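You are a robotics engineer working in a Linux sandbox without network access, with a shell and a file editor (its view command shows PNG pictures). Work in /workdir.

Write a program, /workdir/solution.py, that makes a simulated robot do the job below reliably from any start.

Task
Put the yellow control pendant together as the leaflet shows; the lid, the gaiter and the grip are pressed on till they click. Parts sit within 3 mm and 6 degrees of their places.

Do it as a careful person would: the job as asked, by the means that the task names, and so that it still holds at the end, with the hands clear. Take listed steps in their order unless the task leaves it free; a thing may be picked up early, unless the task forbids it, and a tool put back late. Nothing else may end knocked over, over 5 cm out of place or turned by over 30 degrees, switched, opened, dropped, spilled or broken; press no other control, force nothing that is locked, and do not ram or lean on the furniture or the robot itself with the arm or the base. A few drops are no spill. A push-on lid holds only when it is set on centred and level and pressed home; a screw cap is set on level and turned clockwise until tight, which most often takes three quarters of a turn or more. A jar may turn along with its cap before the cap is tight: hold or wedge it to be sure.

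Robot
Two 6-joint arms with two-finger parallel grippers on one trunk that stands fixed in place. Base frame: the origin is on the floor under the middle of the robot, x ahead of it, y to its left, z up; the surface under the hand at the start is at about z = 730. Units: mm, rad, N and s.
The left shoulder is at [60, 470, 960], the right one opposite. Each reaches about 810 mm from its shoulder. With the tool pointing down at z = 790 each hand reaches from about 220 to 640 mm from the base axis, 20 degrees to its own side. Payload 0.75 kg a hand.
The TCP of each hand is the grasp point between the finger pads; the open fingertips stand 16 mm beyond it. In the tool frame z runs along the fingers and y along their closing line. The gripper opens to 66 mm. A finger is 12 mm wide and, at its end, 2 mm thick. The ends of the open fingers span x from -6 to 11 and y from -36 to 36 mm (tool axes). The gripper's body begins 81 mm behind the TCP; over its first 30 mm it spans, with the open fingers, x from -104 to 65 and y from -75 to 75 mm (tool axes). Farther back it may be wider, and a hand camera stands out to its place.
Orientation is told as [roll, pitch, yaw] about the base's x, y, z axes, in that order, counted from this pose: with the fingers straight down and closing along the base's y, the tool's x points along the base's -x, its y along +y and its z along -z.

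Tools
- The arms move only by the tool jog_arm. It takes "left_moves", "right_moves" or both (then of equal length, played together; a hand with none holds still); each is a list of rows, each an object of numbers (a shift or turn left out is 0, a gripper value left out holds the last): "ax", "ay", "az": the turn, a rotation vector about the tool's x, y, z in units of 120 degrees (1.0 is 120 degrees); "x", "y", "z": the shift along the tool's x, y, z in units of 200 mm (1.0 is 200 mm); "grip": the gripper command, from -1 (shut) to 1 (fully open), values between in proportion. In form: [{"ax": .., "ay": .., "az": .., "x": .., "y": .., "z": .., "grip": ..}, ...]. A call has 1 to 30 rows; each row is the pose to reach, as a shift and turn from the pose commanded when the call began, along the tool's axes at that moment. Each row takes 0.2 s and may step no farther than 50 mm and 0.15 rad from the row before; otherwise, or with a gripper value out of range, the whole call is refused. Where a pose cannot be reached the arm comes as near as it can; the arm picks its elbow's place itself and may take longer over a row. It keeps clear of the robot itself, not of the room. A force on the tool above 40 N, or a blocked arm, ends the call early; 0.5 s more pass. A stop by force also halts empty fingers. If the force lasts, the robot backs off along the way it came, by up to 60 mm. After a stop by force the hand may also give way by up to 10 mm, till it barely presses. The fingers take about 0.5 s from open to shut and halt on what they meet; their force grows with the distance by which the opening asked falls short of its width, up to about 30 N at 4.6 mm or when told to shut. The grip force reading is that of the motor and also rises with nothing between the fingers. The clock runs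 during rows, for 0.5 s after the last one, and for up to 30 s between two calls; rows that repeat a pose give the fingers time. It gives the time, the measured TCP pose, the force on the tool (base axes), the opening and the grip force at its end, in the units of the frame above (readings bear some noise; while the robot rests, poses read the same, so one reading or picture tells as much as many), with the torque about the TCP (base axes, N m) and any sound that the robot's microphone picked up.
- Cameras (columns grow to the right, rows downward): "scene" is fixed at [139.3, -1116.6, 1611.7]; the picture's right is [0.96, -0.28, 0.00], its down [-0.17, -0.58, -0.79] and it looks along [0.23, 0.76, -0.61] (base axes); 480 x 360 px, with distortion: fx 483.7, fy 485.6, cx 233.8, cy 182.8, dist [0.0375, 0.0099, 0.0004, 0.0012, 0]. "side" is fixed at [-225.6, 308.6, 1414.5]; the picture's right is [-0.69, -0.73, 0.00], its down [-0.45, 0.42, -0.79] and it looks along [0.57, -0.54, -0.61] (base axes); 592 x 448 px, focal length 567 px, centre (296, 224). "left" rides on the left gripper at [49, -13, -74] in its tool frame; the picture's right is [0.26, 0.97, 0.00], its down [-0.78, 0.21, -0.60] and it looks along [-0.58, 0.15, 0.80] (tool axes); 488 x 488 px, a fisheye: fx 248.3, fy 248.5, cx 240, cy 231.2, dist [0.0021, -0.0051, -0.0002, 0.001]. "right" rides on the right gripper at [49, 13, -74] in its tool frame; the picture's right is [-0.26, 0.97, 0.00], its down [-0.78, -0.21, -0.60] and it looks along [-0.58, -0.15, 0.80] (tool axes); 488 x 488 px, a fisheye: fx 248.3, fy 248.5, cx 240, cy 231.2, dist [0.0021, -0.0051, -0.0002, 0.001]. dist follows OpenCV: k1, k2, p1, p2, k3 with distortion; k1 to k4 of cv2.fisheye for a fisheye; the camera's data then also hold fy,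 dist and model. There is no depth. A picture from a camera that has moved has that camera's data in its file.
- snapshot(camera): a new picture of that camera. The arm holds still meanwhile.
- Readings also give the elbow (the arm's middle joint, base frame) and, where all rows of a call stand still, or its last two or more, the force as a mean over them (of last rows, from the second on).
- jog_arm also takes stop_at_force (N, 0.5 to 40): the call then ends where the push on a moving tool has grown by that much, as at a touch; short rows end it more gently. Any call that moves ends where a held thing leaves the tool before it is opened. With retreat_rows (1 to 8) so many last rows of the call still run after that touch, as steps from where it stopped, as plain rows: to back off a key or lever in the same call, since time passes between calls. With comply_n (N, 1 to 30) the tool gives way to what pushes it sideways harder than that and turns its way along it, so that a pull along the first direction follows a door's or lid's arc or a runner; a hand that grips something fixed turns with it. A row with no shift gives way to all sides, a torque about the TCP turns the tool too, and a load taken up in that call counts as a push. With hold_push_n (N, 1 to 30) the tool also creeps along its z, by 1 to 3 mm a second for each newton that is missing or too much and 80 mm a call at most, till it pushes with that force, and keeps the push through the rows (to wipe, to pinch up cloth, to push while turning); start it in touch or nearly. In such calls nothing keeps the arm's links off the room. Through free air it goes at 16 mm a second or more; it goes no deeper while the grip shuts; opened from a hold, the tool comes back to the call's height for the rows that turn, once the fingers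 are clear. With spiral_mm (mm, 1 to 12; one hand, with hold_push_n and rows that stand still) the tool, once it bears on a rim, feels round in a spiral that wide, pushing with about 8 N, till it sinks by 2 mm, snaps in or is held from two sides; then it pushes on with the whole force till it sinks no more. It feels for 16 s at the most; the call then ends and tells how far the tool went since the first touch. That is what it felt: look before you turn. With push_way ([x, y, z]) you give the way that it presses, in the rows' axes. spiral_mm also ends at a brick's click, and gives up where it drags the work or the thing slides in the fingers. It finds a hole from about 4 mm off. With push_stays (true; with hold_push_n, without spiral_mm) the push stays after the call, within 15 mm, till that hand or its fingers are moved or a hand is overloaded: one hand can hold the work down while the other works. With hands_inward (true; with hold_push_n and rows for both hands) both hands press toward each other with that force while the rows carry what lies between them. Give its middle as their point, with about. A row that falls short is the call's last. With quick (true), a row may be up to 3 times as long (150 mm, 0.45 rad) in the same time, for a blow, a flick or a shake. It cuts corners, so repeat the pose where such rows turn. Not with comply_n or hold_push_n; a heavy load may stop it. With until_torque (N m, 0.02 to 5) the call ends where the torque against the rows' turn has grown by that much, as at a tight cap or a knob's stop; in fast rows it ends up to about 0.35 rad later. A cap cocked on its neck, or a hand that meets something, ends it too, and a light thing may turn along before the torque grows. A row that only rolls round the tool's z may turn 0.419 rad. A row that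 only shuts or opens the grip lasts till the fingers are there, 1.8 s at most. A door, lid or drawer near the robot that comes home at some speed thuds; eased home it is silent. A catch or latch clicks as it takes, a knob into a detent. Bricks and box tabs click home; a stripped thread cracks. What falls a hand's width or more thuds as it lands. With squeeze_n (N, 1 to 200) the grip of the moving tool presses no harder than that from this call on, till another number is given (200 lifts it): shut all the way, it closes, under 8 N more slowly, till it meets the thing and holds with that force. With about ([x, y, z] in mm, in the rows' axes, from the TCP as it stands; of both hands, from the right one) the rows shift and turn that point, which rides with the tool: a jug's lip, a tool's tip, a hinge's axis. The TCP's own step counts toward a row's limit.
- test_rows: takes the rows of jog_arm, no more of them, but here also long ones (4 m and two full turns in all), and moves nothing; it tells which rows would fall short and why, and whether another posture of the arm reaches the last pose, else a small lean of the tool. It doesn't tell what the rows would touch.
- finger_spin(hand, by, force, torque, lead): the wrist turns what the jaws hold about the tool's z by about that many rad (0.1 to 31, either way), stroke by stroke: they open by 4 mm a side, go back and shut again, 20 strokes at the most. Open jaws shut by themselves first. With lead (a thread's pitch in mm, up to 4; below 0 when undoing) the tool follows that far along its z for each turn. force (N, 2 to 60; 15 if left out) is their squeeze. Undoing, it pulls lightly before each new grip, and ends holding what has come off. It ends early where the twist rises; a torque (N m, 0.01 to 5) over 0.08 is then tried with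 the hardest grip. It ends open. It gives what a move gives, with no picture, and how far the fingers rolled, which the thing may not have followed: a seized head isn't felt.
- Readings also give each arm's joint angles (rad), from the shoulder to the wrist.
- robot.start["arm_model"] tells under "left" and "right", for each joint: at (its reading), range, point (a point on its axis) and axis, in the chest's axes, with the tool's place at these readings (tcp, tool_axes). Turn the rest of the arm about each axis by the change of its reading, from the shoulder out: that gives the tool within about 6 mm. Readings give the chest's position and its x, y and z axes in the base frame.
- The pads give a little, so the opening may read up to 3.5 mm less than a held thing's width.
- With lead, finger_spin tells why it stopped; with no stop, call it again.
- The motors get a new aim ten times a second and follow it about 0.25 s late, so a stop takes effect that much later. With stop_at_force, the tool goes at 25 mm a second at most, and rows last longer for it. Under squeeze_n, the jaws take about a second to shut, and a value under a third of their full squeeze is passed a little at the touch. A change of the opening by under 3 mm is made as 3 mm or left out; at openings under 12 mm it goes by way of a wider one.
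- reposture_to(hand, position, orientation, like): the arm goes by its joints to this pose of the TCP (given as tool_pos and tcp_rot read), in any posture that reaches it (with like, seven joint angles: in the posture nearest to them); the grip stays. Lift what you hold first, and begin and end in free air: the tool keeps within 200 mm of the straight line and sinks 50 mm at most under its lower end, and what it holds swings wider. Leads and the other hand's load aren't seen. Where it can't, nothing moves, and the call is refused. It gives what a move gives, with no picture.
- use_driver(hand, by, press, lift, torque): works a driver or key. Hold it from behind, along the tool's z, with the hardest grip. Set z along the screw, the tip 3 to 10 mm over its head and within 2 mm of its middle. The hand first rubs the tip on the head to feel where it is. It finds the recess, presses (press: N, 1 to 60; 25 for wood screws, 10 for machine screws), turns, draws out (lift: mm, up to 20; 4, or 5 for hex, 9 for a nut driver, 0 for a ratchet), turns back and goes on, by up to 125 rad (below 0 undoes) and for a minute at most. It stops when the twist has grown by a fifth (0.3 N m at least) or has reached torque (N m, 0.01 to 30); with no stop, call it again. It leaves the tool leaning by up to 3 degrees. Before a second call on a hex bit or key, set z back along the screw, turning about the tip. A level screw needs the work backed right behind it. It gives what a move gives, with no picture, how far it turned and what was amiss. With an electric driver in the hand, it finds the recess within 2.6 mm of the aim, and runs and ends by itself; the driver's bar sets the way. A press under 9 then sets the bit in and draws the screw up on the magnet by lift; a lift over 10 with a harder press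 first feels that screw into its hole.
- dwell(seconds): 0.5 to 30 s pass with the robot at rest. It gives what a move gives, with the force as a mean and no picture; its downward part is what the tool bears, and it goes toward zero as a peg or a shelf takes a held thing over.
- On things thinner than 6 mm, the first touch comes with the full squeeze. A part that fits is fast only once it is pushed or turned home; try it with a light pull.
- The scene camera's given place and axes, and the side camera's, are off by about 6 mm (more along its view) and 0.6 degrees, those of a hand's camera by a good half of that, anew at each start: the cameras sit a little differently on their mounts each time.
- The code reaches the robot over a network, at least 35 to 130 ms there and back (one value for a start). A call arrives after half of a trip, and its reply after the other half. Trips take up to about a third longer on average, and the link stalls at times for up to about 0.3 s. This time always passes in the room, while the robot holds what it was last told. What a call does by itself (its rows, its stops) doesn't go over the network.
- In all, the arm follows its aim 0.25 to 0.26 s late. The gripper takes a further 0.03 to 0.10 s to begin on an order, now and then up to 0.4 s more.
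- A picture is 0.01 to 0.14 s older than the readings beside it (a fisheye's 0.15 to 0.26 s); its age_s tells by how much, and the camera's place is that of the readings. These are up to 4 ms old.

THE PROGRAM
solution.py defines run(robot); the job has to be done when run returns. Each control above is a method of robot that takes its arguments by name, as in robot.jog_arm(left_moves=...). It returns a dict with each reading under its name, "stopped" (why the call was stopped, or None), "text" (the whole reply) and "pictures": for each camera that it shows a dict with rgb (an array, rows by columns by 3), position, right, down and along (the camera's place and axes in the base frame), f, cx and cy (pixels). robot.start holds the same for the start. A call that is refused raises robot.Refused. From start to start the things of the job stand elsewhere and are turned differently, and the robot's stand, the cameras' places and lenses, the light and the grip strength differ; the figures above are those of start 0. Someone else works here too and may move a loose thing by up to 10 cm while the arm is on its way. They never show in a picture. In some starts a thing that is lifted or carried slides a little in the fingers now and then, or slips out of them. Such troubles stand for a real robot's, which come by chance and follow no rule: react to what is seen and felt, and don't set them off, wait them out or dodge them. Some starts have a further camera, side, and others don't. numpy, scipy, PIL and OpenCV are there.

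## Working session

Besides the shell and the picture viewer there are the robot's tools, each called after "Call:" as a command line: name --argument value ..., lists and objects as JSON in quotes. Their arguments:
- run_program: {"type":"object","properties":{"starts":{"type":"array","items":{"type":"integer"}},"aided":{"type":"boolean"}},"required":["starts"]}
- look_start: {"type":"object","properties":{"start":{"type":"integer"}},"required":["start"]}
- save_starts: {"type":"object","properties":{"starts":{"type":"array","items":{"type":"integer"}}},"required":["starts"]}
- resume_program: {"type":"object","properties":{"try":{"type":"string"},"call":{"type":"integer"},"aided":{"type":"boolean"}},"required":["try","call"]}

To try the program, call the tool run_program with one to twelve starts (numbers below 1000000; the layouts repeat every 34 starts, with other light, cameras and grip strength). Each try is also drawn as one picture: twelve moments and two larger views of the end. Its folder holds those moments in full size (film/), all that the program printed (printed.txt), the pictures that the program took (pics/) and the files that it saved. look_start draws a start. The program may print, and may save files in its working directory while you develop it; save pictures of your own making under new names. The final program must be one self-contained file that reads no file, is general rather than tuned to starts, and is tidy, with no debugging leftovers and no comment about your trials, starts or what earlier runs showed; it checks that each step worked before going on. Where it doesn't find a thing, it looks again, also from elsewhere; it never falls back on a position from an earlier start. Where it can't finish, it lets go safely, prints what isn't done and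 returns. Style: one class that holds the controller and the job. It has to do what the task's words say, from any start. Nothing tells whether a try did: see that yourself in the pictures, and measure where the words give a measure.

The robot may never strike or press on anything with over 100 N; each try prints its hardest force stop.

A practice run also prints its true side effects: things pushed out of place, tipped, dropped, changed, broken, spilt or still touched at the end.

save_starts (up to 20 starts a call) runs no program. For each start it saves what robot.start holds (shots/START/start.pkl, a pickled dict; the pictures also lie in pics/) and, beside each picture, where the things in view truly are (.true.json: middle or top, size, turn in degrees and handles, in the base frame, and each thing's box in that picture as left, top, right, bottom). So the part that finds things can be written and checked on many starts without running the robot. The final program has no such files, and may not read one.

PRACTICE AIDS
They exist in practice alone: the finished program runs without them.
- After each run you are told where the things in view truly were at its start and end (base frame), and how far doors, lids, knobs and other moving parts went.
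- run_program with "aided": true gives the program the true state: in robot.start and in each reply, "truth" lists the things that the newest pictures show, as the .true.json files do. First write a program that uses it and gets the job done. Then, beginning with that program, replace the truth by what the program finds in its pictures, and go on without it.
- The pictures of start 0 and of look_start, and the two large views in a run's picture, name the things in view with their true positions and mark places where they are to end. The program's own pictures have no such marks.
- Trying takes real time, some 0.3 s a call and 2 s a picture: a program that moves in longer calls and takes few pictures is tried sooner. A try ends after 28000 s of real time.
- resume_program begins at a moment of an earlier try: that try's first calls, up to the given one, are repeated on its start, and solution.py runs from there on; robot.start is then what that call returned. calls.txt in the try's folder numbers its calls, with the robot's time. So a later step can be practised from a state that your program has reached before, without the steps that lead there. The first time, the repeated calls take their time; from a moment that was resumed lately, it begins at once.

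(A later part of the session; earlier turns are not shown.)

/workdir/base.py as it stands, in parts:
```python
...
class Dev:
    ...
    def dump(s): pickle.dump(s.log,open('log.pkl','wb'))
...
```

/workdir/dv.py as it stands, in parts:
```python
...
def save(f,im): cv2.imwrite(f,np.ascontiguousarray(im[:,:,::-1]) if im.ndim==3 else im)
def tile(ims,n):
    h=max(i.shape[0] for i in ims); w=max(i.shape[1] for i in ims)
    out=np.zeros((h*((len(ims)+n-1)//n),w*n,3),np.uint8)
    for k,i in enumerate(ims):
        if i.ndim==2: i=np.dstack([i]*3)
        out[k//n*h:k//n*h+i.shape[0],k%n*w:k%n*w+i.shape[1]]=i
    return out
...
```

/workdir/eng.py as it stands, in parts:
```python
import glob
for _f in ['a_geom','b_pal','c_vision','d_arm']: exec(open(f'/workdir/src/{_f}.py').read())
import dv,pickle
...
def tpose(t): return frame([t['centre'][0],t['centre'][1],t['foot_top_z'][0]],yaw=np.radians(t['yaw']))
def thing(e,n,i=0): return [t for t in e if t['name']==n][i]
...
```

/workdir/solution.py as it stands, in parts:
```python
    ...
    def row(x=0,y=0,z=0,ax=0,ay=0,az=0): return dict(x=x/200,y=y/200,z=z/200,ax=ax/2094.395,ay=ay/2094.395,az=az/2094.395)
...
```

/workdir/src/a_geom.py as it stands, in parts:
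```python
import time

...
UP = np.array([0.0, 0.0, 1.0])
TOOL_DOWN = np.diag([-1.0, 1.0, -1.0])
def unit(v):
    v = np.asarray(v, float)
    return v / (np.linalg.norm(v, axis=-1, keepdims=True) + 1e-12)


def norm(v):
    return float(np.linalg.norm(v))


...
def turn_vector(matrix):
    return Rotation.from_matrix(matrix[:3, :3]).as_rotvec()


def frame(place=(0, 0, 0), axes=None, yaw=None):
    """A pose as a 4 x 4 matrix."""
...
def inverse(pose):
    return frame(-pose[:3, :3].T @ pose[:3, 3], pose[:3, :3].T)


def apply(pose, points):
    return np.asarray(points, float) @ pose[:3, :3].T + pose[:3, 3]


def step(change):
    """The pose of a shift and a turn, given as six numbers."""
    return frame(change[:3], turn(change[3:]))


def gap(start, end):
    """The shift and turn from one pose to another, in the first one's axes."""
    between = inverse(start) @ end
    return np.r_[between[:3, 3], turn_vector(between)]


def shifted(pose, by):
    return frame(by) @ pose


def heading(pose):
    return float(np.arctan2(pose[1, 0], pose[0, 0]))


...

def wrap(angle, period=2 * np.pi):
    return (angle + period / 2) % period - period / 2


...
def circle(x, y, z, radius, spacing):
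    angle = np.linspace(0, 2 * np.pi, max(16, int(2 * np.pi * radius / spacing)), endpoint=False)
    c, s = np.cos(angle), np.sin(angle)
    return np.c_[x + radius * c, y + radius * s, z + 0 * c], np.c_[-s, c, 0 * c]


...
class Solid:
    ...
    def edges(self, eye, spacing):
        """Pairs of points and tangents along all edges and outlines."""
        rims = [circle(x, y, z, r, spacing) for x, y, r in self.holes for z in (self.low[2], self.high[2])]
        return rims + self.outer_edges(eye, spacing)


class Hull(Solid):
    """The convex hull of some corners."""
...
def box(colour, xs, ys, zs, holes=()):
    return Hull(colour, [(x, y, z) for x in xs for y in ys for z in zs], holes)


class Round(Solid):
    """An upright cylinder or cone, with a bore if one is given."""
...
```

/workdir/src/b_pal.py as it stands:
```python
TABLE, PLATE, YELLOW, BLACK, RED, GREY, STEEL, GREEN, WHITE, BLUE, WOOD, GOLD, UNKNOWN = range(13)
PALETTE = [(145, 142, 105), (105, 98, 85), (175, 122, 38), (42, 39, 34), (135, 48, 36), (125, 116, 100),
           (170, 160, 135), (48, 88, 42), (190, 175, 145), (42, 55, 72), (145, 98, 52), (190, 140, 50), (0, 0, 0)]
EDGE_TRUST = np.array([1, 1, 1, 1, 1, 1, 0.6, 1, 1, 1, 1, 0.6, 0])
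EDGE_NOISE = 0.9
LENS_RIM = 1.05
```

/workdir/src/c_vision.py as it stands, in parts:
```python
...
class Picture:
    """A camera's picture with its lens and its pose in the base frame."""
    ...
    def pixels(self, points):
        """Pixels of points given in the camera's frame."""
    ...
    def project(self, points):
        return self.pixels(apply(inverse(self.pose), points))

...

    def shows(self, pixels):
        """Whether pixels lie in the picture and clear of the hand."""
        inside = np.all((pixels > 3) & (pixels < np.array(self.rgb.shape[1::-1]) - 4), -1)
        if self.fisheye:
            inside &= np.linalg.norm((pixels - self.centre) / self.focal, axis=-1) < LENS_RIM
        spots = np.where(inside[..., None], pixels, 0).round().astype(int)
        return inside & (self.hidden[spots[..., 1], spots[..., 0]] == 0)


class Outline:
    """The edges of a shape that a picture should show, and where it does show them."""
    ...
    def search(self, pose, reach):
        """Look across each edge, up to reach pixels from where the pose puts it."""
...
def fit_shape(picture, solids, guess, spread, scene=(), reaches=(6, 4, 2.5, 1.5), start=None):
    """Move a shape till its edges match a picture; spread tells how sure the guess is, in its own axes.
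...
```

```bash
cd /workdir && cp src/d_arm.py old_linkage.py && cat > src/d_arm.py <<'E'


# ---------------------------------------------------------------- arms

JOINT_LIMITS = np.array([(-3.0, 3.0), (-1.7, 1.19), (0.45, 2.9), (-2.6, 2.6), (0.25, 2.15), (-2.98, 2.98)])
MOUNT_SPREAD = np.array([3, 3, 3, 0.008, 0.008, 0.008])
OFFSET_SPREAD = 0.03


def about_y(angle):
    c, s = np.cos(angle), np.sin(angle)
    return np.array([[c, 0, s], [0, 1, 0], [-s, 0, c]])


def about_z(angle):
    c, s = np.cos(angle), np.sin(angle)
    return np.array([[c, -s, 0], [s, c, 0], [0, 0, 1]])


class Arm:
    """What is known of one arm: its links, its readings, their errors and the seat of its camera."""

    def __init__(self, side, start):
        model = start["arm_model"][side]
        shoulder, elbow, wrist = np.array(model["point"])[[1, 3, 5]]
        self.side, self.shoulder = side, shoulder + start["chest position"]
        self.upper, self.fore, self.hand = norm(elbow - shoulder), norm(wrist - elbow), norm(model["tcp"] - wrist)
        self.crank = np.arcsin(np.cross(UP, unit(elbow - shoulder)) @ model["axis"][1]) - model["at"][1]
        self.offsets, self.sightings, self.load = np.zeros(6), [], None
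        self.read(start)
        self.aim = self.reading + self.sag(self.reading)
        self.mount = self.told_mount = inverse(self.pose) @ Picture(start["pictures"][side]).pose
        self.finger_mount, self.finger_surety = self.mount, np.diag(1 / MOUNT_SPREAD)

    def read(self, reply):
        axes = Rotation.from_euler("xyz", reply[self.side + "_tcp_rot"]).as_matrix() @ TOOL_DOWN
        self.reading = self.solve(frame(reply[self.side + "_tool_pos"], axes))
        self.opening = reply[self.side + "_grip_width"]
        self.force = np.array(reply.get(self.side + "_mean force", reply[self.side + "_ft_force"]))

    @property
    def angles(self):
        return self.reading + self.offsets

    @property
    def pose(self):
        return self.forward(self.angles)

    def forward(self, q):
        """The tool's pose at some joint angles."""
        waist = about_z(q[0])
        forearm = waist @ about_y(q[1] + q[2])
        axes = forearm @ about_z(q[3]) @ about_y(q[4]) @ about_z(q[5])
        elbow = self.shoulder + self.upper * (waist @ about_y(q[1] + self.crank))[:, 2]
        return frame(elbow + self.fore * forearm[:, 2] + self.hand * axes[:, 2], axes)

    def solve(self, pose):
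        """The joint angles of a pose; out of reach they are those of the stretched arm."""
        x, y, z = pose[:3, 3] - self.hand * pose[:3, 2] - self.shoulder
        cosine = (x * x + y * y + z * z - self.upper ** 2 - self.fore ** 2) / (2 * self.upper * self.fore)
        bend = np.arccos(min(1, max(-1, cosine)))
        rise = np.arctan2(self.fore * np.sin(bend), self.upper + self.fore * np.cos(bend))
        arm = np.arctan2(y, x), np.arctan2(np.hypot(x, y), z) - rise - self.crank, bend + self.crank
        wrist = (about_z(arm[0]) @ about_y(arm[1] + arm[2])).T @ pose[:3, :3]
        return np.array([*arm, np.arctan2(wrist[1, 2], wrist[0, 2]), np.arccos(min(1, max(-1, wrist[2, 2]))),
                         np.arctan2(wrist[2, 1], -wrist[2, 0])])

    def room(self, q):
        """How far the nearest joint is from the end of its range."""
        reading = q - self.offsets
        return float(min((reading - JOINT_LIMITS[:, 0]).min(), (JOINT_LIMITS[:, 1] - reading).min()))

    def rates(self, q):
        """How the tool's point moves with each joint."""
        place = self.forward(q)[:3, 3]
        return np.stack([(self.forward(q + 1e-4 * e)[:3, 3] - place) / 1e-4 for e in np.eye(6)], 1)

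    def stretch(self, q):
        """The level distance from the shoulder to the wrist."""
        return self.upper * np.sin(q[1] + self.crank) + self.fore * np.sin(q[1] + q[2])

    def sag(self, q):
        """By how much the joints' aims must lead them to bear the arm's weight."""
        return np.array([0, -4.3e-5 * self.stretch(q), -0.009, 0, 0, 0])

    def play(self, q):
        """By how much the joints' aims must lead them to overcome friction."""
        return np.array([0.003, 2.5e-5 * self.stretch(q), 0.008, 0.0035, 0.0035, 0.0035])

    def camera(self, reading, change):
        """The camera's pose at a reading, with a change to the offsets and to the camera's seat."""
        return self.forward(reading + self.offsets + change[:6]) @ self.mount @ step(change[6:12])
E
cat > src/e_shapes.py <<'E'


# ---------------------------------------------------------------- the things


def finger_shape():
    """One finger, in tool axes, with its inner face at y = 0."""
    blade = [(8.5, 0.1, 14.8), (-1.2, 0, 14.3), (8.5, 1.7, 14.8), (-1.2, 1.6, 14.3), (-26.6, 7.1, -57),
             (-26.6, 19, -57), (26.5, 6, -48.3), (18, 22, -32)]
    knuckle = [(19 + 8.9 * np.cos(a), y, -51.1 + 8.9 * np.sin(a)) for a in np.arange(12) * np.pi / 6 for y in (8, 26.4)]
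    root = [(x, y, z) for x in (-17.7, 20) for y in (7.3, 26.4) for z in (-58, -85)]
    return [np.array(part, float) for part in (blade, knuckle, root)]


@lru_cache(maxsize=None)
def fingers(opening):
    return [Hull(BLACK, (part + [0, opening / 2, 0]) * [1, side, 1]) for part in finger_shape() for side in (-1, 1)]


def case_shape(pl=110, pw=48, ph=12, hl=93, hw=27, rim=44.2, il=87.2, iw=21.4, lip=47.4, lw=23.2, ll=88.9, lipend=13.3, sw=8.4, sz=26.3, fl=16.3, px=62, pz=42.5, pr=2.5, bx=80, by=37, br=3.1, bz=15.2):
    s = [box(PLATE, (-pl, pl), (-pw, pw), (0, ph)), box(YELLOW, (-il, il), (-iw, iw), (ph, fl))]
    for k in (-1, 1):
        s += [box(YELLOW, (-hl, hl), (k * iw, k * hw), (ph, rim)), box(YELLOW, (-ll, ll), (k * iw, k * lw), (rim, lip)),
              box(YELLOW, (k * il, k * hl), (-iw, iw), (ph, sz)), Round(STEEL, pr, (fl, pz), k * px)]
        for j in (-1, 1):
            s += [box(YELLOW, (k * il, k * hl), (j * sw, j * iw), (sz, rim)),
                  box(YELLOW, (k * il, k * ll), (j * lipend, j * iw), (rim, lip)), Round(STEEL, br, (ph, bz), k * bx, j * by)]
    return s
E
cat > src/f_ctl.py <<'E'


# ---------------------------------------------------------------- the controller and the job

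ROW_SHIFT, ROW_TURN = 200.0, np.radians(120)
STIFFNESS = np.array([250e3, 280e3, 220e3, 75e3, 75e3, 75e3])


class Trouble(Exception):
    """A step did not go as it should."""


class PendantJob:
    """Puts the control pendant together."""

    def __init__(self, robot):
        self.robot = robot
        self.left, self.right = Arm("left", robot.start), Arm("right", robot.start)
        self.heard = ""

    # ------------------------------------------------------------ moving

    def jog(self, arm, aims, grip=None, **options):
        """Send the arm through some commanded poses; tells whether it got through them."""
        while aims:
            chunk, aims = aims[:30], aims[30:]
            origin, rows = arm.forward(arm.aim), []
            for aim in chunk:
                change = gap(origin, aim) / np.repeat([ROW_SHIFT, ROW_TURN], 3)
                rows.append(dict(zip(("x", "y", "z", "ax", "ay", "az"), change.round(7).tolist())))
                if grip is not None:
                    rows[-1]["grip"] = float(np.clip(grip / 33 - 1, -1, 1))
            reply = self.robot.jog_arm(**{arm.side + "_moves": rows}, **options)
            arm.read(reply)
            self.reply = reply
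            if reply["stopped"]:
                arm.aim = arm.reading
                return False
            arm.aim = arm.solve(chunk[-1])
        return True

    def steer(self, arm, aims, **options):
        """Move the joints' aims through some values, in steps that fit a row."""
        poses, last = [], arm.aim
        for aim in aims:
            change = np.abs(aim - last)
            count = int(max(norm(np.abs(arm.rates(last)) @ change) / 42, norm(change @ TURN_SHARES) / 0.12)) + 1
            poses += [arm.forward(last + (aim - last) * k / count) for k in range(1, count + 1)]
            last = aim
        return self.jog(arm, poses + poses[-1:], **options)

    def follow(self, arm, path, **options):
        """Move through some joint angles in free air, making up for the joints' sag and play."""
        rest = arm.reading + arm.sag(arm.reading)
        play = arm.play(arm.reading)
        arm.aim = np.clip(arm.aim, rest - 1.3 * play, rest + 1.3 * play)
        slack, last, aims = (arm.aim - rest) / play, arm.angles, []
        for q in path:
            slack = np.where(np.abs(q - last) > 0.002, np.sign(q - last), slack)
            aims.append(q - arm.offsets + arm.sag(q) + slack * arm.play(q))
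            last = q
        return self.steer(arm, aims, **options)

    def slide(self, arm, shifts, **options):
        """Shift the commanded pose without turning it; the shifts are true ones, in base axes."""
        origin = arm.forward(arm.aim)
        told = arm.rates(arm.reading) @ np.linalg.solve(arm.twists(arm.angles), np.eye(6)[:, :3])
        return self.jog(arm, [shifted(origin, told @ shift) for shift in [*shifts, shifts[-1]]], **options)
E
sed -i 's/^import time$/import time\nfrom functools import lru_cache/' src/a_geom.py
```

```text
(no output)
```

```bash
cd /workdir && python - <<'E'
s=open('src/d_arm.py').read()
s=s.replace("""        self.mount = self.told_mount = inverse(self.pose) @ Picture(start["pictures"][side]).pose
        self.finger_mount, self.finger_surety = self.mount, np.diag(1 / MOUNT_SPREAD)
""","""        self.mount = inverse(self.pose) @ Picture(start["pictures"][side]).pose
        self.finger_sighting = inverse(self.mount), np.diag(1 / MOUNT_SPREAD)
        self.elbow_way = 1
""")
s=s[:s.index("    def camera(")]+'''    def misfits(self, change, case):
        """How badly the sightings agree with a change to the offsets and the camera's seat."""
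        offsets, mount = self.offsets + change[:6], self.mount @ step(change[6:12])
        seen, surety = self.finger_sighting
        misses = [offsets / OFFSET_SPREAD, surety @ gap(seen, inverse(mount))]
        for reading, seen, surety in self.sightings:
            misses.append(surety @ gap(seen, inverse(self.forward(reading + offsets) @ mount) @ case))
        return np.concatenate(misses)
'''
open('src/d_arm.py','w').write(s)
s=open('src/a_geom.py').read()
s=s.replace('''    return Rotation.from_matrix(matrix[:3, :3]).as_rotvec()
''','''    """Rotation vector of a rotation matrix."""
    spin = np.array([matrix[2, 1] - matrix[1, 2], matrix[0, 2] - matrix[2, 0], matrix[1, 0] - matrix[0, 1]]) / 2
    cosine = (np.trace(matrix[:3, :3]) - 1) / 2
    if cosine < -0.9:
        return Rotation.from_matrix(matrix[:3, :3]).as_rotvec()
    return spin * np.arctan2(norm(spin) + 1e-12, cosine) / (norm(spin) + 1e-12)
''')
s=s.replace('''def wrap(''','''def surety(information, least_spread):
    """The matrix that scales a fit's errors to unit size; it is never surer than the least spread."""
    return np.linalg.inv(np.linalg.cholesky(np.linalg.inv(information) + np.diag(np.square(least_spread))))


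def wrap(''')
open('src/a_geom.py','w').write(s)
E
cat > src/f_ctl.py <<'E'


# ---------------------------------------------------------------- the controller and the job

ROW_UNITS = np.repeat([200.0, np.radians(120)], 3)
STIFFNESS = np.array([250e3, 280e3, 220e3, 75e3, 75e3, 75e3])
OPEN = 66.0
SIGHT = unit([-0.25, 0, 0.97])


class Trouble(Exception):
    """A step did not go as it should."""


class PendantJob:
    """Puts the control pendant together."""

    def __init__(self, robot):
        self.robot = robot
        self.left, self.right = Arm("left", robot.start), Arm("right", robot.start)
        self.case = None

    # ------------------------------------------------------------ moving

    def jog(self, arm, aims, grip=None, **options):
        """Send the arm through some commanded poses; tells whether it got through them."""
        for first in range(0, len(aims), 30):
            origin, rows = arm.forward(arm.aim), []
            for aim in aims[first:first + 30]:
                change = (gap(origin, aim) / ROW_UNITS).round(7)
                rows.append(dict(zip(("x", "y", "z", "ax", "ay", "az"), change.tolist())))
                if grip is not None:
                    rows[-1]["grip"] = float(np.clip(2 * grip / OPEN - 1, -1, 1))
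            self.reply = self.robot.jog_arm(**{arm.side + "_moves": rows}, **options)
            arm.read(self.reply)
            if self.reply["stopped"]:
                arm.aim = arm.reading
                return False
            arm.aim = arm.solve(aim)
        return True

    def steer(self, arm, aims, **options):
        """Move the joints' aims through some values, in steps that fit a row."""
        poses, last = [], arm.aim
        for aim in aims:
            probes = [arm.forward(q) for q in np.linspace(last, aim, 7)]
            steps = [gap(a, b) for a, b in zip(probes, probes[1:])]
            count = int(6 * max(max(norm(s[:3]) / 42, norm(s[3:]) / 0.125) for s in steps)) + 1
            poses += [arm.forward(q) for q in np.linspace(last, aim, count + 1)[1:]]
            last = aim
        return self.jog(arm, poses + poses[-1:], **options)

    def follow(self, arm, path, **options):
        """Move through some joint angles in free air, making up for the joints' sag and play."""
        rest, play = arm.reading + arm.sag(arm.reading), arm.play(arm.reading)
        arm.aim = np.clip(arm.aim, rest - 1.4 * play, rest + 1.4 * play)
        slack, last, aims = (arm.aim - rest) / play, arm.angles, []
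        for q in path:
            slack = np.where(np.abs(q - last) > 0.002, np.sign(q - last), slack)
            aims.append(q - arm.offsets + arm.sag(q) + slack * arm.play(q))
            last = q
        return self.steer(arm, aims, **options)

    def shifted_aim(self, arm, shift):
        """The commanded pose, not turned, that shifts the tool by so much in base axes."""
        origin, place = arm.forward(arm.aim), arm.pose[:3, 3]
        effects = [arm.forward(arm.angles + arm.solve(shifted(origin, 0.1 * e)) - arm.aim)[:3, 3] - place for e in np.eye(3)]
        return shifted(origin, np.linalg.solve(np.transpose(effects), 0.1 * np.asarray(shift, float)))

    def slide(self, arm, shift, pace=8.0, **options):
        """Go on by a shift without turning; the joints keep their play if it continues the last move."""
        origin, goal = arm.forward(arm.aim), self.shifted_aim(arm, shift)
        shares = np.linspace(0, 1, int(norm(shift) / pace) + 2)[1:]
        return self.jog(arm, [shifted(origin, (goal - origin)[:3, 3] * s) for s in [*shares, 1]], **options)

    def swing(self, arm, aim, **options):
        """Come to a commanded pose from above and from one side, so that the play is always taken up alike."""
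        q = arm.solve(aim)
        back = (2 * arm.play(q) + [0.004, 0.008, 0.006, 0, 0, 0]) * [-1, -1, -arm.elbow_way, 0, 0, 0]

        def away(shares):
            return shifted(aim, arm.wrist(q + back * [*shares, 0, 0, 0]) - arm.wrist(q))

        shares = [(0, 1, 0), (1, 1, 1), (1, 1, 1), (0.3, 1, 0.3), (0, 1, 0), (0, 0.5, 0), (0, 0.15, 0), (0, 0, 0), (0, 0, 0)]
        return self.jog(arm, [away(s) for s in shares], **options)

    def settle(self, arm, target, near=0.4, square=0.009, **options):
        """Bring the tool to a pose in free air, ready to go straight down from it."""
        q = arm.solve(target)
        arm.elbow_way = 1 if arm.wrist(q)[2] - 8 > arm.shoulder[2] else -1
        aim = q - arm.offsets + arm.sag(q) + arm.play(q) * [1, 1, arm.elbow_way, 0, -1, 0]
        self.follow(arm, [arm.solve(shifted(target, 6 * UP))], **options)
        self.swing(arm, arm.forward(aim))
        for _ in range(6):
            miss = gap(arm.pose, target)
            if norm(miss[:3]) < near and norm(miss[3:]) < square:
                break
            self.correct(arm, target, square)

    def correct(self, arm, target, square=0.009):
        """One step toward a near pose; a small turn is left out, since turning unsettles the wrist."""
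        if norm(gap(arm.pose, target)[3:]) > square:
            return self.swing(arm, arm.forward(arm.aim + arm.solve(target) - arm.angles))
        return self.swing(arm, self.shifted_aim(arm, (target - arm.pose)[:3, 3]))

    def grip(self, arm, opening, **options):
        return self.jog(arm, [arm.forward(arm.aim)] * 3, grip=opening, **options)

    # ------------------------------------------------------------ looking

    def look(self, arm):
        """A picture of a hand's camera, with its true pose and with the fingers marked."""
        picture = Picture(self.robot.snapshot(camera=arm.side)["pictures"][arm.side])
        picture.reading, picture.pose = arm.reading, arm.pose @ arm.mount
        picture.hide(fingers(round(arm.opening)), arm.pose)
        return picture

    def find_fingers(self, arm):
        """Learn the seat of a hand's camera from the outline of its fingers."""
        information, reaches = np.diag(MOUNT_SPREAD ** -2.0), (22, 15, 10, 6, 4, 2.5, 1.5)
        for opening in (24, OPEN):
            self.grip(arm, opening)
            picture = self.look(arm)
            picture.hidden[:HAND_ROW] = 0
            tool, agreement, information = fit_shape(picture, fingers(round(arm.opening)), arm.pose, information, reaches=reaches)
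            arm.mount = inverse(tool) @ picture.pose
            self.note('fingers', arm.side, agreement, arm.mount[:3, 3])
        arm.finger_sighting = inverse(arm.mount), surety(information, [0.3, 0.3, 0.3, 0.005, 0.005, 0.005])

    def calibrate(self, arm):
        """Fit the arm's offsets and its camera's seat, and for the right arm the case's pose, to all sightings."""
        def misfits(change):
            if arm is self.left:
                return np.r_[arm.misfits(change, self.case), change[12:]]
            case = self.case @ step(change[12:])
            return np.r_[arm.misfits(change, case), case[2, :2] / 0.001, (case[2, 3] - TABLE_HEIGHT) / 1.5]

        result = least_squares(misfits, np.zeros(18), loss="soft_l1", x_scale=np.repeat([.01, .01, 1, .01, 1, .01], 3), max_nfev=8)
        arm.offsets, arm.mount = arm.offsets + result.x[:6], arm.mount @ step(result.x[6:12])
        self.case = self.case @ step(result.x[12:])
        self.note('calib', arm.side, len(arm.sightings), np.degrees(arm.offsets), arm.mount[:3, 3], self.case[:3, 3], np.degrees(heading(self.case)), result.fun[12:-3].std())

    def viewpoint(self, arm, point, distance, axes):
        """The tool's pose, with the given axes, from which its camera sees a point well."""
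        return frame(point - axes @ (arm.mount[:3, 3] + distance * SIGHT), axes)
E
python - <<'E'
s=open('/workdir/src/d_arm.py').read()
s=s.replace('''    def stretch(self, q):''','''    def wrist(self, q):
        return apply(self.forward(q), [0, 0, -self.hand])

    def stretch(self, q):''')
open('/workdir/src/d_arm.py','w').write(s)
s=open('/workdir/src/c_vision.py').read()
s=s.replace('''    def shows(self, pixels):''','''    def hide(self, solids, pose):
        """Mark the pixels that the hand covers."""
        eye = apply(inverse(pose), self.pose[:3, 3])
        for solid in solids:
            ways = unit(solid.corners - eye)
            ahead = unit(ways.mean(0))
            flat = ways / (ways @ ahead)[:, None] @ np.linalg.svd(ahead[None])[2][1:].T
            rim = solid.corners[ConvexHull(flat).vertices]
            rim = np.linspace(rim, np.roll(rim, -1, 0), 10, axis=1).reshape(-1, 3)
            cv2.fillPoly(self.hidden, [(self.project(apply(pose, rim)) * 4).round().astype(np.int32)], 1, shift=2)
        self.hidden = cv2.dilate(self.hidden, cv2.getStructuringElement(cv2.MORPH_ELLIPSE, (5, 5)))
        self.hidden[HAND_ROW:] = 1

    def shows(self, pixels):''')
open('/workdir/src/c_vision.py','w').write(s)
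open('/workdir/src/b_pal.py','a').write("HAND_ROW = 425\nTABLE_HEIGHT = 730.0\n")
s=open('/workdir/eng.py').read()
s=s.replace("for _f in ['a_geom','b_pal','c_vision','d_arm']: exec(open(f'/workdir/src/{_f}.py').read())","""_src=''.join(open(_f).read() for _f in sorted(glob.glob('/workdir/src/*.py')))
import os,linecache
_fn='/workdir/_all.py'; linecache.cache[_fn]=(len(_src),None,_src.splitlines(True),_fn)
exec(compile(_src,_fn,'exec'))
np.set_printoptions(precision=2,suppress=True,linewidth=200)
def _fmt(a):
    if isinstance(a,(float,np.floating)): return '%.3g'%a if abs(a)<10 else '%.1f'%a
    return str(a)
PendantJob.note=lambda self,*a: print('[%s]'%getattr(self,'reply',{}).get('time',0),*map(_fmt,a))""")
open('/workdir/eng.py','w').write(s)
E
cat > solution.py <<'E'
import sys; sys.path.insert(0,'/workdir')
from eng import *
def axes(az,tilt,yaw): return about_z(az)@about_y(-tilt)@about_z(yaw-az)@TOOL_DOWN
def run(robot):
    J=PendantJob(robot); tr=robot.start['truth']; R,L=J.right,J.left; log=[]
    def go(arm,T):
        q=arm.solve(T)
        if arm.room(q)<0.03: return False
        up=np.array([0,-.22,0,0,.22,0])
        ok=J.follow(arm,[arm.angles+up*(arm.pose[2,3]<880),q+up*(T[2,3]<880),q]); m=gap(arm.pose,T); print('  go',T[:3,3],m[:3],m[3:]*1e3,J.reply['stopped']); return ok
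    def snap(arm,tag):
        p=J.look(arm); p.rgb=p.rgb.astype(np.uint8); log.append((tag,arm.side,p)); p2=Picture.__new__(Picture); p2.__dict__=dict(p.__dict__); p2.rgb=p.rgb.astype(np.float32); return p2
    go(L,frame([330,300,950],TOOL_DOWN)); go(R,frame([330,-330,950],TOOL_DOWN))
    J.find_fingers(L); J.find_fingers(R)
    c=thing(tr,'pendant case'); J.case=tpose(c); C=case_shape()
    def cal(arm,views):
        for d,tilt,side,yaw in views:
            P=J.case[:3,3]+30*UP; az=np.arctan2(*(P-arm.shoulder)[1::-1])
            if not go(arm,J.viewpoint(arm,P,d,axes(az+side,tilt,az+yaw))): print('skip'); continue
            p=snap(arm,'case'); n=len(arm.sightings)
            T,a,inf=fit_shape(p,C,J.case,(15,15,15,.08,.08,.08),reaches=(24,18,12,8,6,4,2.5,1.5) if n<2 else (8,5,3,1.5))
            print('case',a,gap(J.case,T))
            if a>.35: arm.sightings.append((p.reading,inverse(p.pose)@T,surety(inf,[.15]*3+[.001]*3))); J.calibrate(arm)
    cal(R,[(260,0,0,-.7),(220,0,0,.8),(200,.5,0,0),(200,.45,1.5,-1.5),(200,.45,-1.5,1.5),(200,.3,3.1,-2.3),(200,.6,0,2.3),(330,.3,0,-.7)])
    for name,i in (('slot grommet',0),('slot grommet',1),('damper ring',0),('rubber keypad',0),('stick gaiter',0),('stick grip',0),('clamp collar',0)):
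        t=thing(tr,name,i); P=np.array(t['centre']); az=np.arctan2(*(P-R.shoulder)[1::-1]); y0=np.radians(t['yaw']); y0=az+wrap(y0-az,np.pi/2)
        for d,tilt,side,yaw in ((135,0,0,y0),(135,.4,y0-az,y0),(135,.4,y0-az-1.57,y0-1.57),(140,.55,.8,az+.8)):
            if go(R,J.viewpoint(R,P,d,axes(az+side,tilt,yaw)) if tilt==0 else frame(P-axes(az+side,tilt,yaw)@[8,0,62],axes(az+side,tilt,yaw))): snap(R,name+str(i))
        if i==0 and name in('slot grommet','damper ring'):
            T=frame(P+45*UP,TOOL_DOWN); go(R,T); t0=J.reply['time']
            jog=J.jog
            def jj(*a,**k):
                r=jog(*a,**k); m=gap(R.pose,T); print('    ',m[:3],m[3:]*1e3); return r
            J.jog=jj; J.settle(R,T,near=.2); J.slide(R,-15*UP); J.jog=jog
    go(R,frame([330,-330,950],TOOL_DOWN))
    cal(L,[(330,.5,0,0),(330,.6,0,1.2),(330,.6,0,-1.2),(260,.8,0,0)])
    for name in('joystick board','pendant lid','lid gasket'):
        t=thing(tr,name); P=np.array(t['centre']); P[2]=750; az=np.arctan2(*(P-L.shoulder)[1::-1]); y0=np.radians(t['yaw']); y0=az+wrap(y0-az,np.pi/2)
        for d,tilt,side,yaw in ((200,0,0,y0),(200,0,0,y0-1.57),(190,.6,y0-az,y0),(190,.6,y0-az-1.57,y0-1.57),(190,.6,y0-az+1.57,y0+1.57)):
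            if go(L,J.viewpoint(L,P,d+(name=='joystick board')*25,axes(az+side,tilt,yaw))): snap(L,name+'0')
    go(L,frame([300,110,900],axes(-1.57,1.0,-1.57)))
    for yaw in(0,1.57):
        go(R,frame([330,-140,800],axes(0,0,yaw))); snap(L,'hand'); log[-1][2].other=R.pose
    out=[]
    for tag,side,p in log:
        arm=R if side=='right' else L; p.pose=arm.forward(p.reading+arm.offsets)@arm.mount; out.append((tag,side,p.__dict__))
    pickle.dump(dict(views=out,case=J.case,truth=tr),open('views.pkl','wb'))
E
python -c "
from eng import *
S=pickle.load(open('shots/9/start.pkl','rb'))
for h in ('left','right'):
    a=Arm(h,S); print(a.upper,a.fore,a.hand,a.crank,a.reading,S[h+'_joint angles'],a.mount[:3,3],gap(a.forward(a.solve(a.pose)),a.pose))
"
```

```text
305.84332590396673 299.9960166402214 199.75697734997897 0.1958809250342881 [-0.98  0.67  0.7   0.    1.8  -0.98] [0.979, 0.674, 0.0, 0.691, 0.0, 1.801, 0.976] [ 49.16 -12.92 -75.07] [ 0.  0.  0. -0.  0. -0.]
305.8848312682406 299.91242054973316 199.74068188528844 0.19600300181844527 [ 0.14 -0.02  1.74 -0.    1.45  0.14] [0.141, -0.021, 0.0, 1.733, 0.0, 1.449, 0.14] [ 48.19  13.27 -74.34] [ 0.  0.  0. -0. -0. -0.]
```

Call:
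run_program --starts '[9]'

```text
start 9: the program crashed; ended at 0 s after 0 calls; force stops 0; side effects: none; picture: runs/010_start9/film.png
truly, at the start (base frame, mm): pendant case middle [420.0, -120.0, 754.0], turned -93.0 degrees; slot grommet middle [305.0, -92.0, 739.0], turned 56.0 degrees; damper ring middle [305.0, -226.0, 736.0], turned -5.0 degrees; slot grommet middle [420.0, -288.0, 739.0], turned 146.0 degrees; damper ring middle [532.0, -399.0, 736.0], turned -166.0 degrees; joystick board middle [400.0, 126.0, 779.0], turned -76.0 degrees; rubber keypad middle [412.0, -349.0, 744.0], turned -92.0 degrees; lid gasket middle [508.0, 139.0, 744.0], turned -88.0 degrees; clamp collar middle [256.0, -299.0, 734.0], turned 2.0 degrees; pendant lid middle [269.0, 81.0, 738.0], turned -102.0 degrees; stick gaiter middle [506.0, -297.0, 747.0], turned -117.0 degrees; stick grip middle [279.0, -152.0, 743.0], turned 17.0 degrees; wooden board rest middle [470.0, 138.0, 736.0], turned -88.0 degrees; pendant leaflet middle [672.0, -84.0, 863.0], turned -89.0 degrees
truly, at the end (base frame, mm): pendant case middle [420.0, -120.0, 754.0], turned -93.0 degrees; slot grommet middle [305.0, -92.0, 739.0], turned 56.0 degrees; damper ring middle [305.0, -226.0, 736.0], turned -5.0 degrees; slot grommet middle [420.0, -288.0, 739.0], turned 146.0 degrees; damper ring middle [532.0, -399.0, 736.0], turned -166.0 degrees; joystick board middle [400.0, 126.0, 779.0], turned -76.0 degrees; rubber keypad middle [412.0, -349.0, 744.0], turned -92.0 degrees; lid gasket middle [508.0, 139.0, 744.0], turned -88.0 degrees; clamp collar middle [256.0, -299.0, 734.0], turned 2.0 degrees; pendant lid middle [269.0, 81.0, 738.0], turned -102.0 degrees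; stick gaiter middle [506.0, -297.0, 747.0], turned -117.0 degrees; stick grip middle [279.0, -152.0, 743.0], turned 17.0 degrees; wooden board rest middle [470.0, 138.0, 736.0], turned -88.0 degrees; pendant leaflet middle [672.0, -84.0, 863.0], turned -89.0 degrees
Traceback (most recent call last):
  File "solution.py", line 5, in run
    J=PendantJob(robot); tr=robot.start['truth']; R,L=J.right,J.left; log=[]
                            ~~~~~~~~~~~^^^^^^^^^
KeyError: 'truth'
```

```bash
cd /workdir && cat runs/010_start9/printed.txt | cut -c1-170 | head -90
```

```text
Traceback (most recent call last):
  File "solution.py", line 5, in run
    J=PendantJob(robot); tr=robot.start['truth']; R,L=J.right,J.left; log=[]
                            ~~~~~~~~~~~^^^^^^^^^
KeyError: 'truth'
```

Call:
run_program --starts '[9]' --aided true

```text
start 9: the program ran to its end; ended at 333 s after 141 calls; force stops 0; side effects: none; picture: runs/011_start9/film.png
truly, at the start (base frame, mm): pendant case middle [420.0, -120.0, 754.0], turned -93.0 degrees; slot grommet middle [305.0, -92.0, 739.0], turned 56.0 degrees; damper ring middle [305.0, -226.0, 736.0], turned -5.0 degrees; slot grommet middle [420.0, -288.0, 739.0], turned 146.0 degrees; damper ring middle [532.0, -399.0, 736.0], turned -166.0 degrees; joystick board middle [400.0, 126.0, 779.0], turned -76.0 degrees; rubber keypad middle [412.0, -349.0, 744.0], turned -92.0 degrees; lid gasket middle [508.0, 139.0, 744.0], turned -88.0 degrees; clamp collar middle [256.0, -299.0, 734.0], turned 2.0 degrees; pendant lid middle [269.0, 81.0, 738.0], turned -102.0 degrees; stick gaiter middle [506.0, -297.0, 747.0], turned -117.0 degrees; stick grip middle [279.0, -152.0, 743.0], turned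 17.0 degrees; wooden board rest middle [470.0, 138.0, 736.0], turned -88.0 degrees; pendant leaflet middle [672.0, -84.0, 863.0], turned -89.0 degrees
truly, at the end (base frame, mm): pendant case middle [420.0, -120.0, 754.0], turned -93.0 degrees; slot grommet middle [305.0, -92.0, 739.0], turned 56.0 degrees; damper ring middle [305.0, -226.0, 736.0], turned -5.0 degrees; slot grommet middle [420.0, -288.0, 739.0], turned 146.0 degrees; damper ring middle [532.0, -399.0, 736.0], turned -166.0 degrees; joystick board middle [400.0, 126.0, 779.0], turned -76.0 degrees; rubber keypad middle [412.0, -349.0, 744.0], turned -92.0 degrees; lid gasket middle [508.0, 139.0, 744.0], turned -88.0 degrees; clamp collar middle [256.0, -299.0, 734.0], turned 2.0 degrees; pendant lid middle [269.0, 81.0, 738.0], turned -102.0 degrees; stick gaiter middle [506.0, -297.0, 747.0], turned -117.0 degrees; stick grip middle [279.0, -152.0, 743.0], turned 17.0 degrees; wooden board rest middle [470.0, 138.0, 736.0], turned -88.0 degrees; pendant leaflet middle [672.0, -84.0, 863.0], turned -89.0 degrees
[ 0.5  -1.54 -0.63] [ 4.73  1.05 -6.23] None
  go [ 274.08 -135.96  803.22] [-2.49 -1.38  1.36] [-2.22 -9.45 -6.44] None
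  go [ 284.01 -177.09  800.04] [ 0.61  1.2  -0.36] [-8.2   4.35  1.24] None
  go [ 268.15 -310.97  791.07] [ 0.97 -0.37  0.96] [1.1  0.22 0.93] None
  go [ 239.23 -299.59  794.22] [ 0.64 -2.34  0.28] [ 3.79  0.33 -6.29] None
  go [ 255.4  -282.24  794.22] [-2.04 -0.03 -0.12] [-0.92 -2.4  -2.52] None
  go [ 254.65 -324.55  791.04] [-0.96  0.71  0.55] [-3.06 -9.43  2.2 ] None
  go [ 330. -330.  950.] [-0.54  1.5   0.26] [-0.59  3.43 -2.17] None
  go [355.14   7.49 960.44] [-2.51  0.15 -2.21] [-2.68 -6.    0.6 ] None
case 0.6811097734545167 [-10.09  -4.88  -5.25  -0.01  -0.01  -0.  ]
[241.4] calib left 1 [-0.09 -0.25 -0.42 -0.08 -0.32 -0.04] [ 48.64 -12.52 -72.07] [ 421.27 -125.68  729.44] -93.1 4.27
  go [315.59  -3.27 950.21] [ 1.16 -3.16 -2.51] [ 8.9  -2.45  0.44] None
case 0.7445867211318566 [-8.42  1.88  2.18 -0.   -0.02  0.  ]
[244.9] calib left 2 [-0.43  0.7  -1.09  0.41 -1.17 -0.15] [ 48.28 -12.81 -72.35] [ 421.27 -125.68  729.44] -93.1 1.41
  go [379.84  12.84 963.23] [ 2.43  1.72 -1.51] [-5.78  3.89  0.2 ] None
case 0.8038887584400509 [-1.72  3.67  2.67  0.   -0.    0.  ]
[250.5] calib left 3 [-0.79  0.94 -1.16  1.14 -1.06 -0.62] [ 48.13 -12.91 -72.23] [ 421.27 -125.68  729.44] -93.1 1.86
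skip
  go [410.58 136.91 895.65] [-0.5   0.7   0.22] [ 0.05 -2.5  -2.62] None
  go [410.92 115.43 895.65] [-1.89  0.68  0.11] [-2.63  2.07  7.85] None
  go [392.85 208.04 859.1 ] [ 0.85  3.2  -1.2 ] [-5.44  1.98  2.64] None
  go [317.95 118.91 859.1 ] [ 1.53  0.96 -0.5 ] [-0.74  1.82  7.93] None
  go [282.    80.06 871.44] [ 2.27 -0.67  0.57] [ 2.17  9.62 -2.64] None
  go [268.07  68.   871.44] [-1.63  0.17  0.82] [-5.21 -2.13 -0.68] None
  go [294.62 139.47 842.64] [-0.57  0.01 -2.06] [3.15 5.03 3.11] None
  go [327.49  55.42 842.64] [-4.18 -0.53  3.  ] [  5.78 -18.32   2.91] None
  go [210.55 106.67 842.64] [-0.59 -0.25 -2.42] [ 0.   -2.86  4.37] None
  go [505.77 151.84 871.44] [-1.06  1.46 -2.47] [ 0.12 -3.37 -1.7 ] None
  go [520.84 141.25 871.44] [ 0.64 -0.37 -2.17] [ 1.85 -6.33 -4.08] None
  go [445.07 149.72 842.64] [-1.1  -1.88 -2.99] [ 3.89 -5.38  4.4 ] None
  go [518.67 201.94 842.64] [ 2.48  0.3  -2.98] [ -1.1   -1.72 -11.33] None
  go [300. 110. 900.] [-3.   -3.44 -1.27] [ 4.84 -6.85 -1.18] None
  go [ 330. -140.  800.] [-0.75 -3.42  0.42] [ 5.57  0.   -1.35] None
  go [ 330. -140.  800.] [ 0.44  1.46 -0.82] [-8.83  0.43  0.9 ] None
```

```bash
cd /workdir && cat runs/011_start9/printed.txt | cut -c1-170 | head -90
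```

```text
  go [330. 300. 950.] [ 0.1  0.3 -0.7] [ 7.   -5.   -0.02] None
  go [ 330. -330.  950.] [0.5 0.  0.2] [-2.01 -7.    3.01] None
[6.2] fingers left 0.747 [ 48.63 -12.38 -72.02]
[8.2] fingers left 0.713 [ 48.71 -12.51 -72.13]
[9.9] fingers right 0.677 [ 45.36  12.24 -73.69]
[11.5] fingers right 0.642 [ 45.45  12.07 -73.78]
  go [ 401.48 -133.43  937.99] [-0.76 -0.19 -1.2 ] [-4.99 -7.   -1.58] None
case 0.6552841686105045 [-10.3   -4.54   0.83  -0.02   0.05  -0.01]
[14.1] calib right 1 [-0.41 -0.06  0.17 -0.63  0.27 -0.18] [ 45.47  12.   -73.78] [ 419.92 -119.77  729.92] -93.2 4.66
  go [ 431.92 -129.19  899.17] [ 0.79  0.54 -0.72] [ 4.62  1.72 -9.17] None
case 0.6479069634606176 [-2.16  1.11  1.29 -0.    0.03 -0.01]
[18.2] calib right 2 [ 0.06  0.06  0.15 -1.54  0.41 -0.24] [ 45.5   12.22 -73.74] [ 420.   -119.88  729.83] -93.3 1.49
  go [ 384.53 -171.44  862.96] [-0.41  0.1  -1.11] [ 5.96 -0.07 -4.89] None
case 0.713358570347384 [ 3.65  2.07  1.1   0.    0.02 -0.  ]
[21.8] calib right 3 [ 0.63  0.45 -0.53 -2.36  1.17 -0.02] [ 45.38  12.27 -73.92] [ 419.07 -121.38  729.7 ] -92.7 0.783
  go [ 441.25 -167.56  868.72] [ 2.32 -1.63 -0.33] [ 5.15  0.6  -5.53] None
case 0.6655344095725375 [ 0.65 -0.04 -0.83  0.   -0.   -0.  ]
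[26.9] calib right 4 [ 0.    0.3  -0.33 -2.3   1.29 -0.29] [ 45.42  12.44 -73.88] [ 421.33 -126.24  729.58] -93.1 0.732
  go [394.82 -86.27 870.15] [-1.26  2.47 -2.36] [ 1.27  0.8  -9.14] None
case 0.6884544159280185 [-0.44 -0.08  0.73 -0.    0.    0.  ]
[34.5] calib right 5 [-0.    0.38 -0.43 -2.26  1.36 -0.38] [ 45.48  12.47 -73.7 ] [ 421.2  -125.9   729.48] -93.0 0.846
  go [435.48 -98.3  876.11] [-2.61 -0.15 -0.28] [ 2.57 -6.28  6.53] None
case 0.7284553907173527 [-0.47  0.37  0.14  0.    0.    0.  ]
[44.0] calib right 6 [-0.    0.47 -0.56 -2.24  1.43 -0.41] [ 45.54  12.43 -73.63] [ 421.31 -125.64  729.33] -93.0 0.878
skip
  go [ 333.9  -189.36  983.59] [ 0.42 -0.45 -1.8 ] [-4.75 -0.22 -6.64] None
case 0.748920835519346 [ 0.03  0.4  -0.03  0.    0.01  0.01]
[48.9] calib right 7 [ 0.    0.45 -0.53 -2.23  1.42 -0.36] [ 45.41  12.39 -73.66] [ 421.27 -125.68  729.44] -93.1 0.871
  go [321.82 -89.21 796.07] [ 2.18 -0.37 -0.37] [-1.32  2.79  8.59] None
  go [291.09 -82.63 799.22] [ 0.82  0.34 -0.09] [1.56 2.08 1.63] None
  go [ 310.71 -116.94  796.04] [-0.06  0.37 -0.65] [-0.    0.99  8.11] None
  go [305. -92. 784.] [ 1.78 -0.97  0.13] [-0.7   4.91  7.1 ] None
     [ 0.07 -0.02  5.48] [-5.79  1.28  4.63]
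     [ 1.36 -0.59  0.51] [2.35 5.94 5.23]
     [-0.15  0.3  -0.27] [-0.56  1.86  5.22]
     [ 0.25 -0.6  -0.58] [1.43 3.9  5.27]
     [-0.84  0.59  0.34] [-0.55  2.91  5.25]
     [ 0.36 -0.4   0.32] [1.4  3.93 5.22]
     [-0.14 -0.2  -0.47] [-0.56  2.91  5.23]
     [0.54 0.5  0.03] [0.4  3.85 5.26]
     [  0.61  -0.01 -14.65] [2.9  3.14 4.28]
  go [ 436.82 -285.21  796.07] [ 0.47 -0.73  0.01] [0.15 2.73 5.51] None
  go [ 410.62 -301.91  799.22] [ 1.38 -0.31 -0.33] [-2.52  1.39  5.95] None
  go [ 406.09 -278.63  799.22] [ 2.14 -2.91  0.35] [ 8.23  5.39 -3.69] None
  go [ 412.38 -312.43  796.04] [ 0.47  1.44 -0.44] [-5.55 -0.27  0.81] None
  go [ 318.36 -215.4   793.07] [0.06 3.15 0.  ] [-7.79  2.76  4.27] None
  go [ 303.54 -242.71  796.22] [-0.09  0.57 -0.17] [ 0.02 -1.7   4.26] None
  go [ 288.29 -224.55  796.22] [ 2.12 -2.67  0.25] [ 5.79  2.99 -9.26] None
  go [ 305.33 -251.58  793.04] [0.97 1.62 0.  ] [-4.69  2.31  0.08] None
  go [ 305. -226.  781.] [ 2.89 -0.82  1.37] [3.83 7.81 0.55] None
     [0.8  0.2  5.97] [-3.38 -0.66 -7.06]
     [ 1.23 -1.31  0.61] [-0.13  4.95 -0.54]
     [ 0.98 -0.52  0.2 ] [ 1.99  3.8  -1.44]
     [-0.32 -0.54 -0.2 ] [ 2.06  3.82 -1.37]
     [-0.63  0.76  0.11] [ 2.09  3.72 -1.35]
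     [ 0.28 -0.24  0.1 ] [ 1.99  5.84 -1.36]
     [-0.62  0.17 -0.49] [ 0.08  2.74 -0.4 ]
     [ 0.69 -0.02  0.01] [-0.01  3.77 -0.46]
     [  0.72  -0.27 -14.39] [ 0.95  2.82 -1.48]
  go [ 423.28 -361.79  801.07] [ 0.56 -1.39  0.76] [6.92 5.06 4.84] None
  go [ 412.57 -332.23  804.22] [-1.33 -1.47 -0.05] [ 7.26 -5.3  -7.05] None
  go [ 401.12 -372.16  801.04] [-0.    0.25 -0.12] [-3.83 -1.52  7.67] None
  go [ 522.36 -292.18  804.07] [ 1.32  0.07 -0.39] [-2.96  2.49  1.95] None
  go [ 498.38 -311.95  807.22] [-0.76 -2.02 -0.84] [ 4.26 -1.18  3.39] None
  go [ 491.05 -289.4   807.22] [ 0.45 -1.97 -0.65] [-1.3   0.98 -3.76] None
  go [ 496.02 -320.56  804.04] [-0.92 -1.79 -1.29] [2.09 1.67 3.8 ] None
  go [ 293.83 -160.42  800.07] [ 0.41 -0.44 -0.35] [ 3.2   2.99 -2.44] None
  go [ 262.96 -156.9   803.22] [ 0.5  -1.54 -0.63] [ 4.73  1.05 -6.23] None
  go [ 274.08 -135.96  803.22] [-2.49 -1.38  1.36] [-2.22 -9.45 -6.44] None
  go [ 284.01 -177.09  800.04] [ 0.61  1.2  -0.36] [-8.2   4.35  1.24] None
  go [ 268.15 -310.97  791.07] [ 0.97 -0.37  0.96] [1.1  0.22 0.93] None
  go [ 239.23 -299.59  794.22] [ 0.64 -2.34  0.28] [ 3.79  0.33 -6.29] None
  go [ 255.4  -282.24  794.22] [-2.04 -0.03 -0.12] [-0.92 -2.4  -2.52] None
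  go [ 254.65 -324.55  791.04] [-0.96  0.71  0.55] [-3.06 -9.43  2.2 ] None
  go [ 330. -330.  950.] [-0.54  1.5   0.26] [-0.59  3.43 -2.17] None
  go [355.14   7.49 960.44] [-2.51  0.15 -2.21] [-2.68 -6.    0.6 ] None
case 0.6811097734545167 [-10.09  -4.88  -5.25  -0.01  -0.01  -0.  ]
[241.4] calib left 1 [-0.09 -0.25 -0.42 -0.08 -0.32 -0.04] [ 48.64 -12.52 -72.07] [ 421.27 -125.68  729.44] -93.1 4.27
  go [315.59  -3.27 950.21] [ 1.16 -3.16 -2.51] [ 8.9  -2.45  0.44] None
case 0.7445867211318566 [-8.42  1.88  2.18 -0.   -0.02  0.  ]
[244.9] calib left 2 [-0.43  0.7  -1.09  0.41 -1.17 -0.15] [ 48.28 -12.81 -72.35] [ 421.27 -125.68  729.44] -93.1 1.41
  go [379.84  12.84 963.23] [ 2.43  1.72 -1.51] [-5.78  3.89  0.2 ] None
case 0.8038887584400509 [-1.72  3.67  2.67  0.   -0.    0.  ]
[250.5] calib left 3 [-0.79  0.94 -1.16  1.14 -1.06 -0.62] [ 48.13 -12.91 -72.23] [ 421.27 -125.68  729.44] -93.1 1.86
skip
  go [410.58 136.91 895.65] [-0.5   0.7   0.22] [ 0.05 -2.5  -2.62] None
  go [410.92 115.43 895.65] [-1.89  0.68  0.11] [-2.63  2.07  7.85] None
  go [392.85 208.04 859.1 ] [ 0.85  3.2  -1.2 ] [-5.44  1.98  2.64] None
  go [317.95 118.91 859.1 ] [ 1.53  0.96 -0.5 ] [-0.74  1.82  7.93] None
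  go [282.    80.06 871.44] [ 2.27 -0.67  0.57] [ 2.17  9.62 -2.64] None
```

```bash
cd /workdir && cat >> eng.py <<'E'
def aspic(d):
    p=Picture.__new__(Picture); p.__dict__=dict(d); p.rgb=p.rgb.astype(np.float32); return p
def gam(im,g=.75,top=255.): return np.clip(255*(np.clip(im,0,255)/top)**g,0,255).astype(np.uint8)
def crop(p,P,half,size=300,img=None,s=1):
    u=p.project(np.array(P,float)); r=max(8,half*p.focal[0]/norm(P-p.pose[:3,3]))
    k=size/(2*r); M=np.array([[-k,0,size/2+k*u[0]],[0,-k,size/2+k*u[1]]])
    return cv2.warpAffine(gam(p.rgb),M,(size,size),flags=cv2.INTER_CUBIC),M
def show(p,items,P,half,size=300,scene=()):
    im,M=crop(p,P,half,size)
    for k,(sol,T) in enumerate(items):
        o=Outline(p,sol,T,[x for j,x in enumerate(items) if j!=k]+list(scene),spacing=2)
        if not len(o.points): continue
        o.search(T,1.5); m=o.misses(T)
        for u,mm,w in zip(o.pixels@M[:,:2].T+M[:,2],m,o.quality):
            cv2.circle(im,(int(u[0]*8),int(u[1]*8)),8,(0,255,0) if abs(mm)<0.8 and w>0.3 else (255,0,255),-1,cv2.LINE_AA,3)
    return im
E
cat > t5.py <<'E'
from eng import *
D=pickle.load(open('runs/011_start9/views.pkl','rb'))
V=[(t,aspic(d)) for t,s,d in D['views']]
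H=[p for t,p in V if t=='hand']
ims=[]
for p in H:
    im=gam(dv.up(p.rgb,1.6),.6,200)
    B=box(0,(-104,65),(-75,75),(-111,-81))
    for pts,_ in B.edges(None,3):
        for u in p.project(apply(p.other,pts)): cv2.circle(im,tuple((u*1.6).astype(int)),1,(255,0,0),-1)
    ims.append(im[::-1,::-1][:620])
dv.save('v/a.png',dv.tile(ims,2))
E
python t5.py
```

```text
(no output)
```

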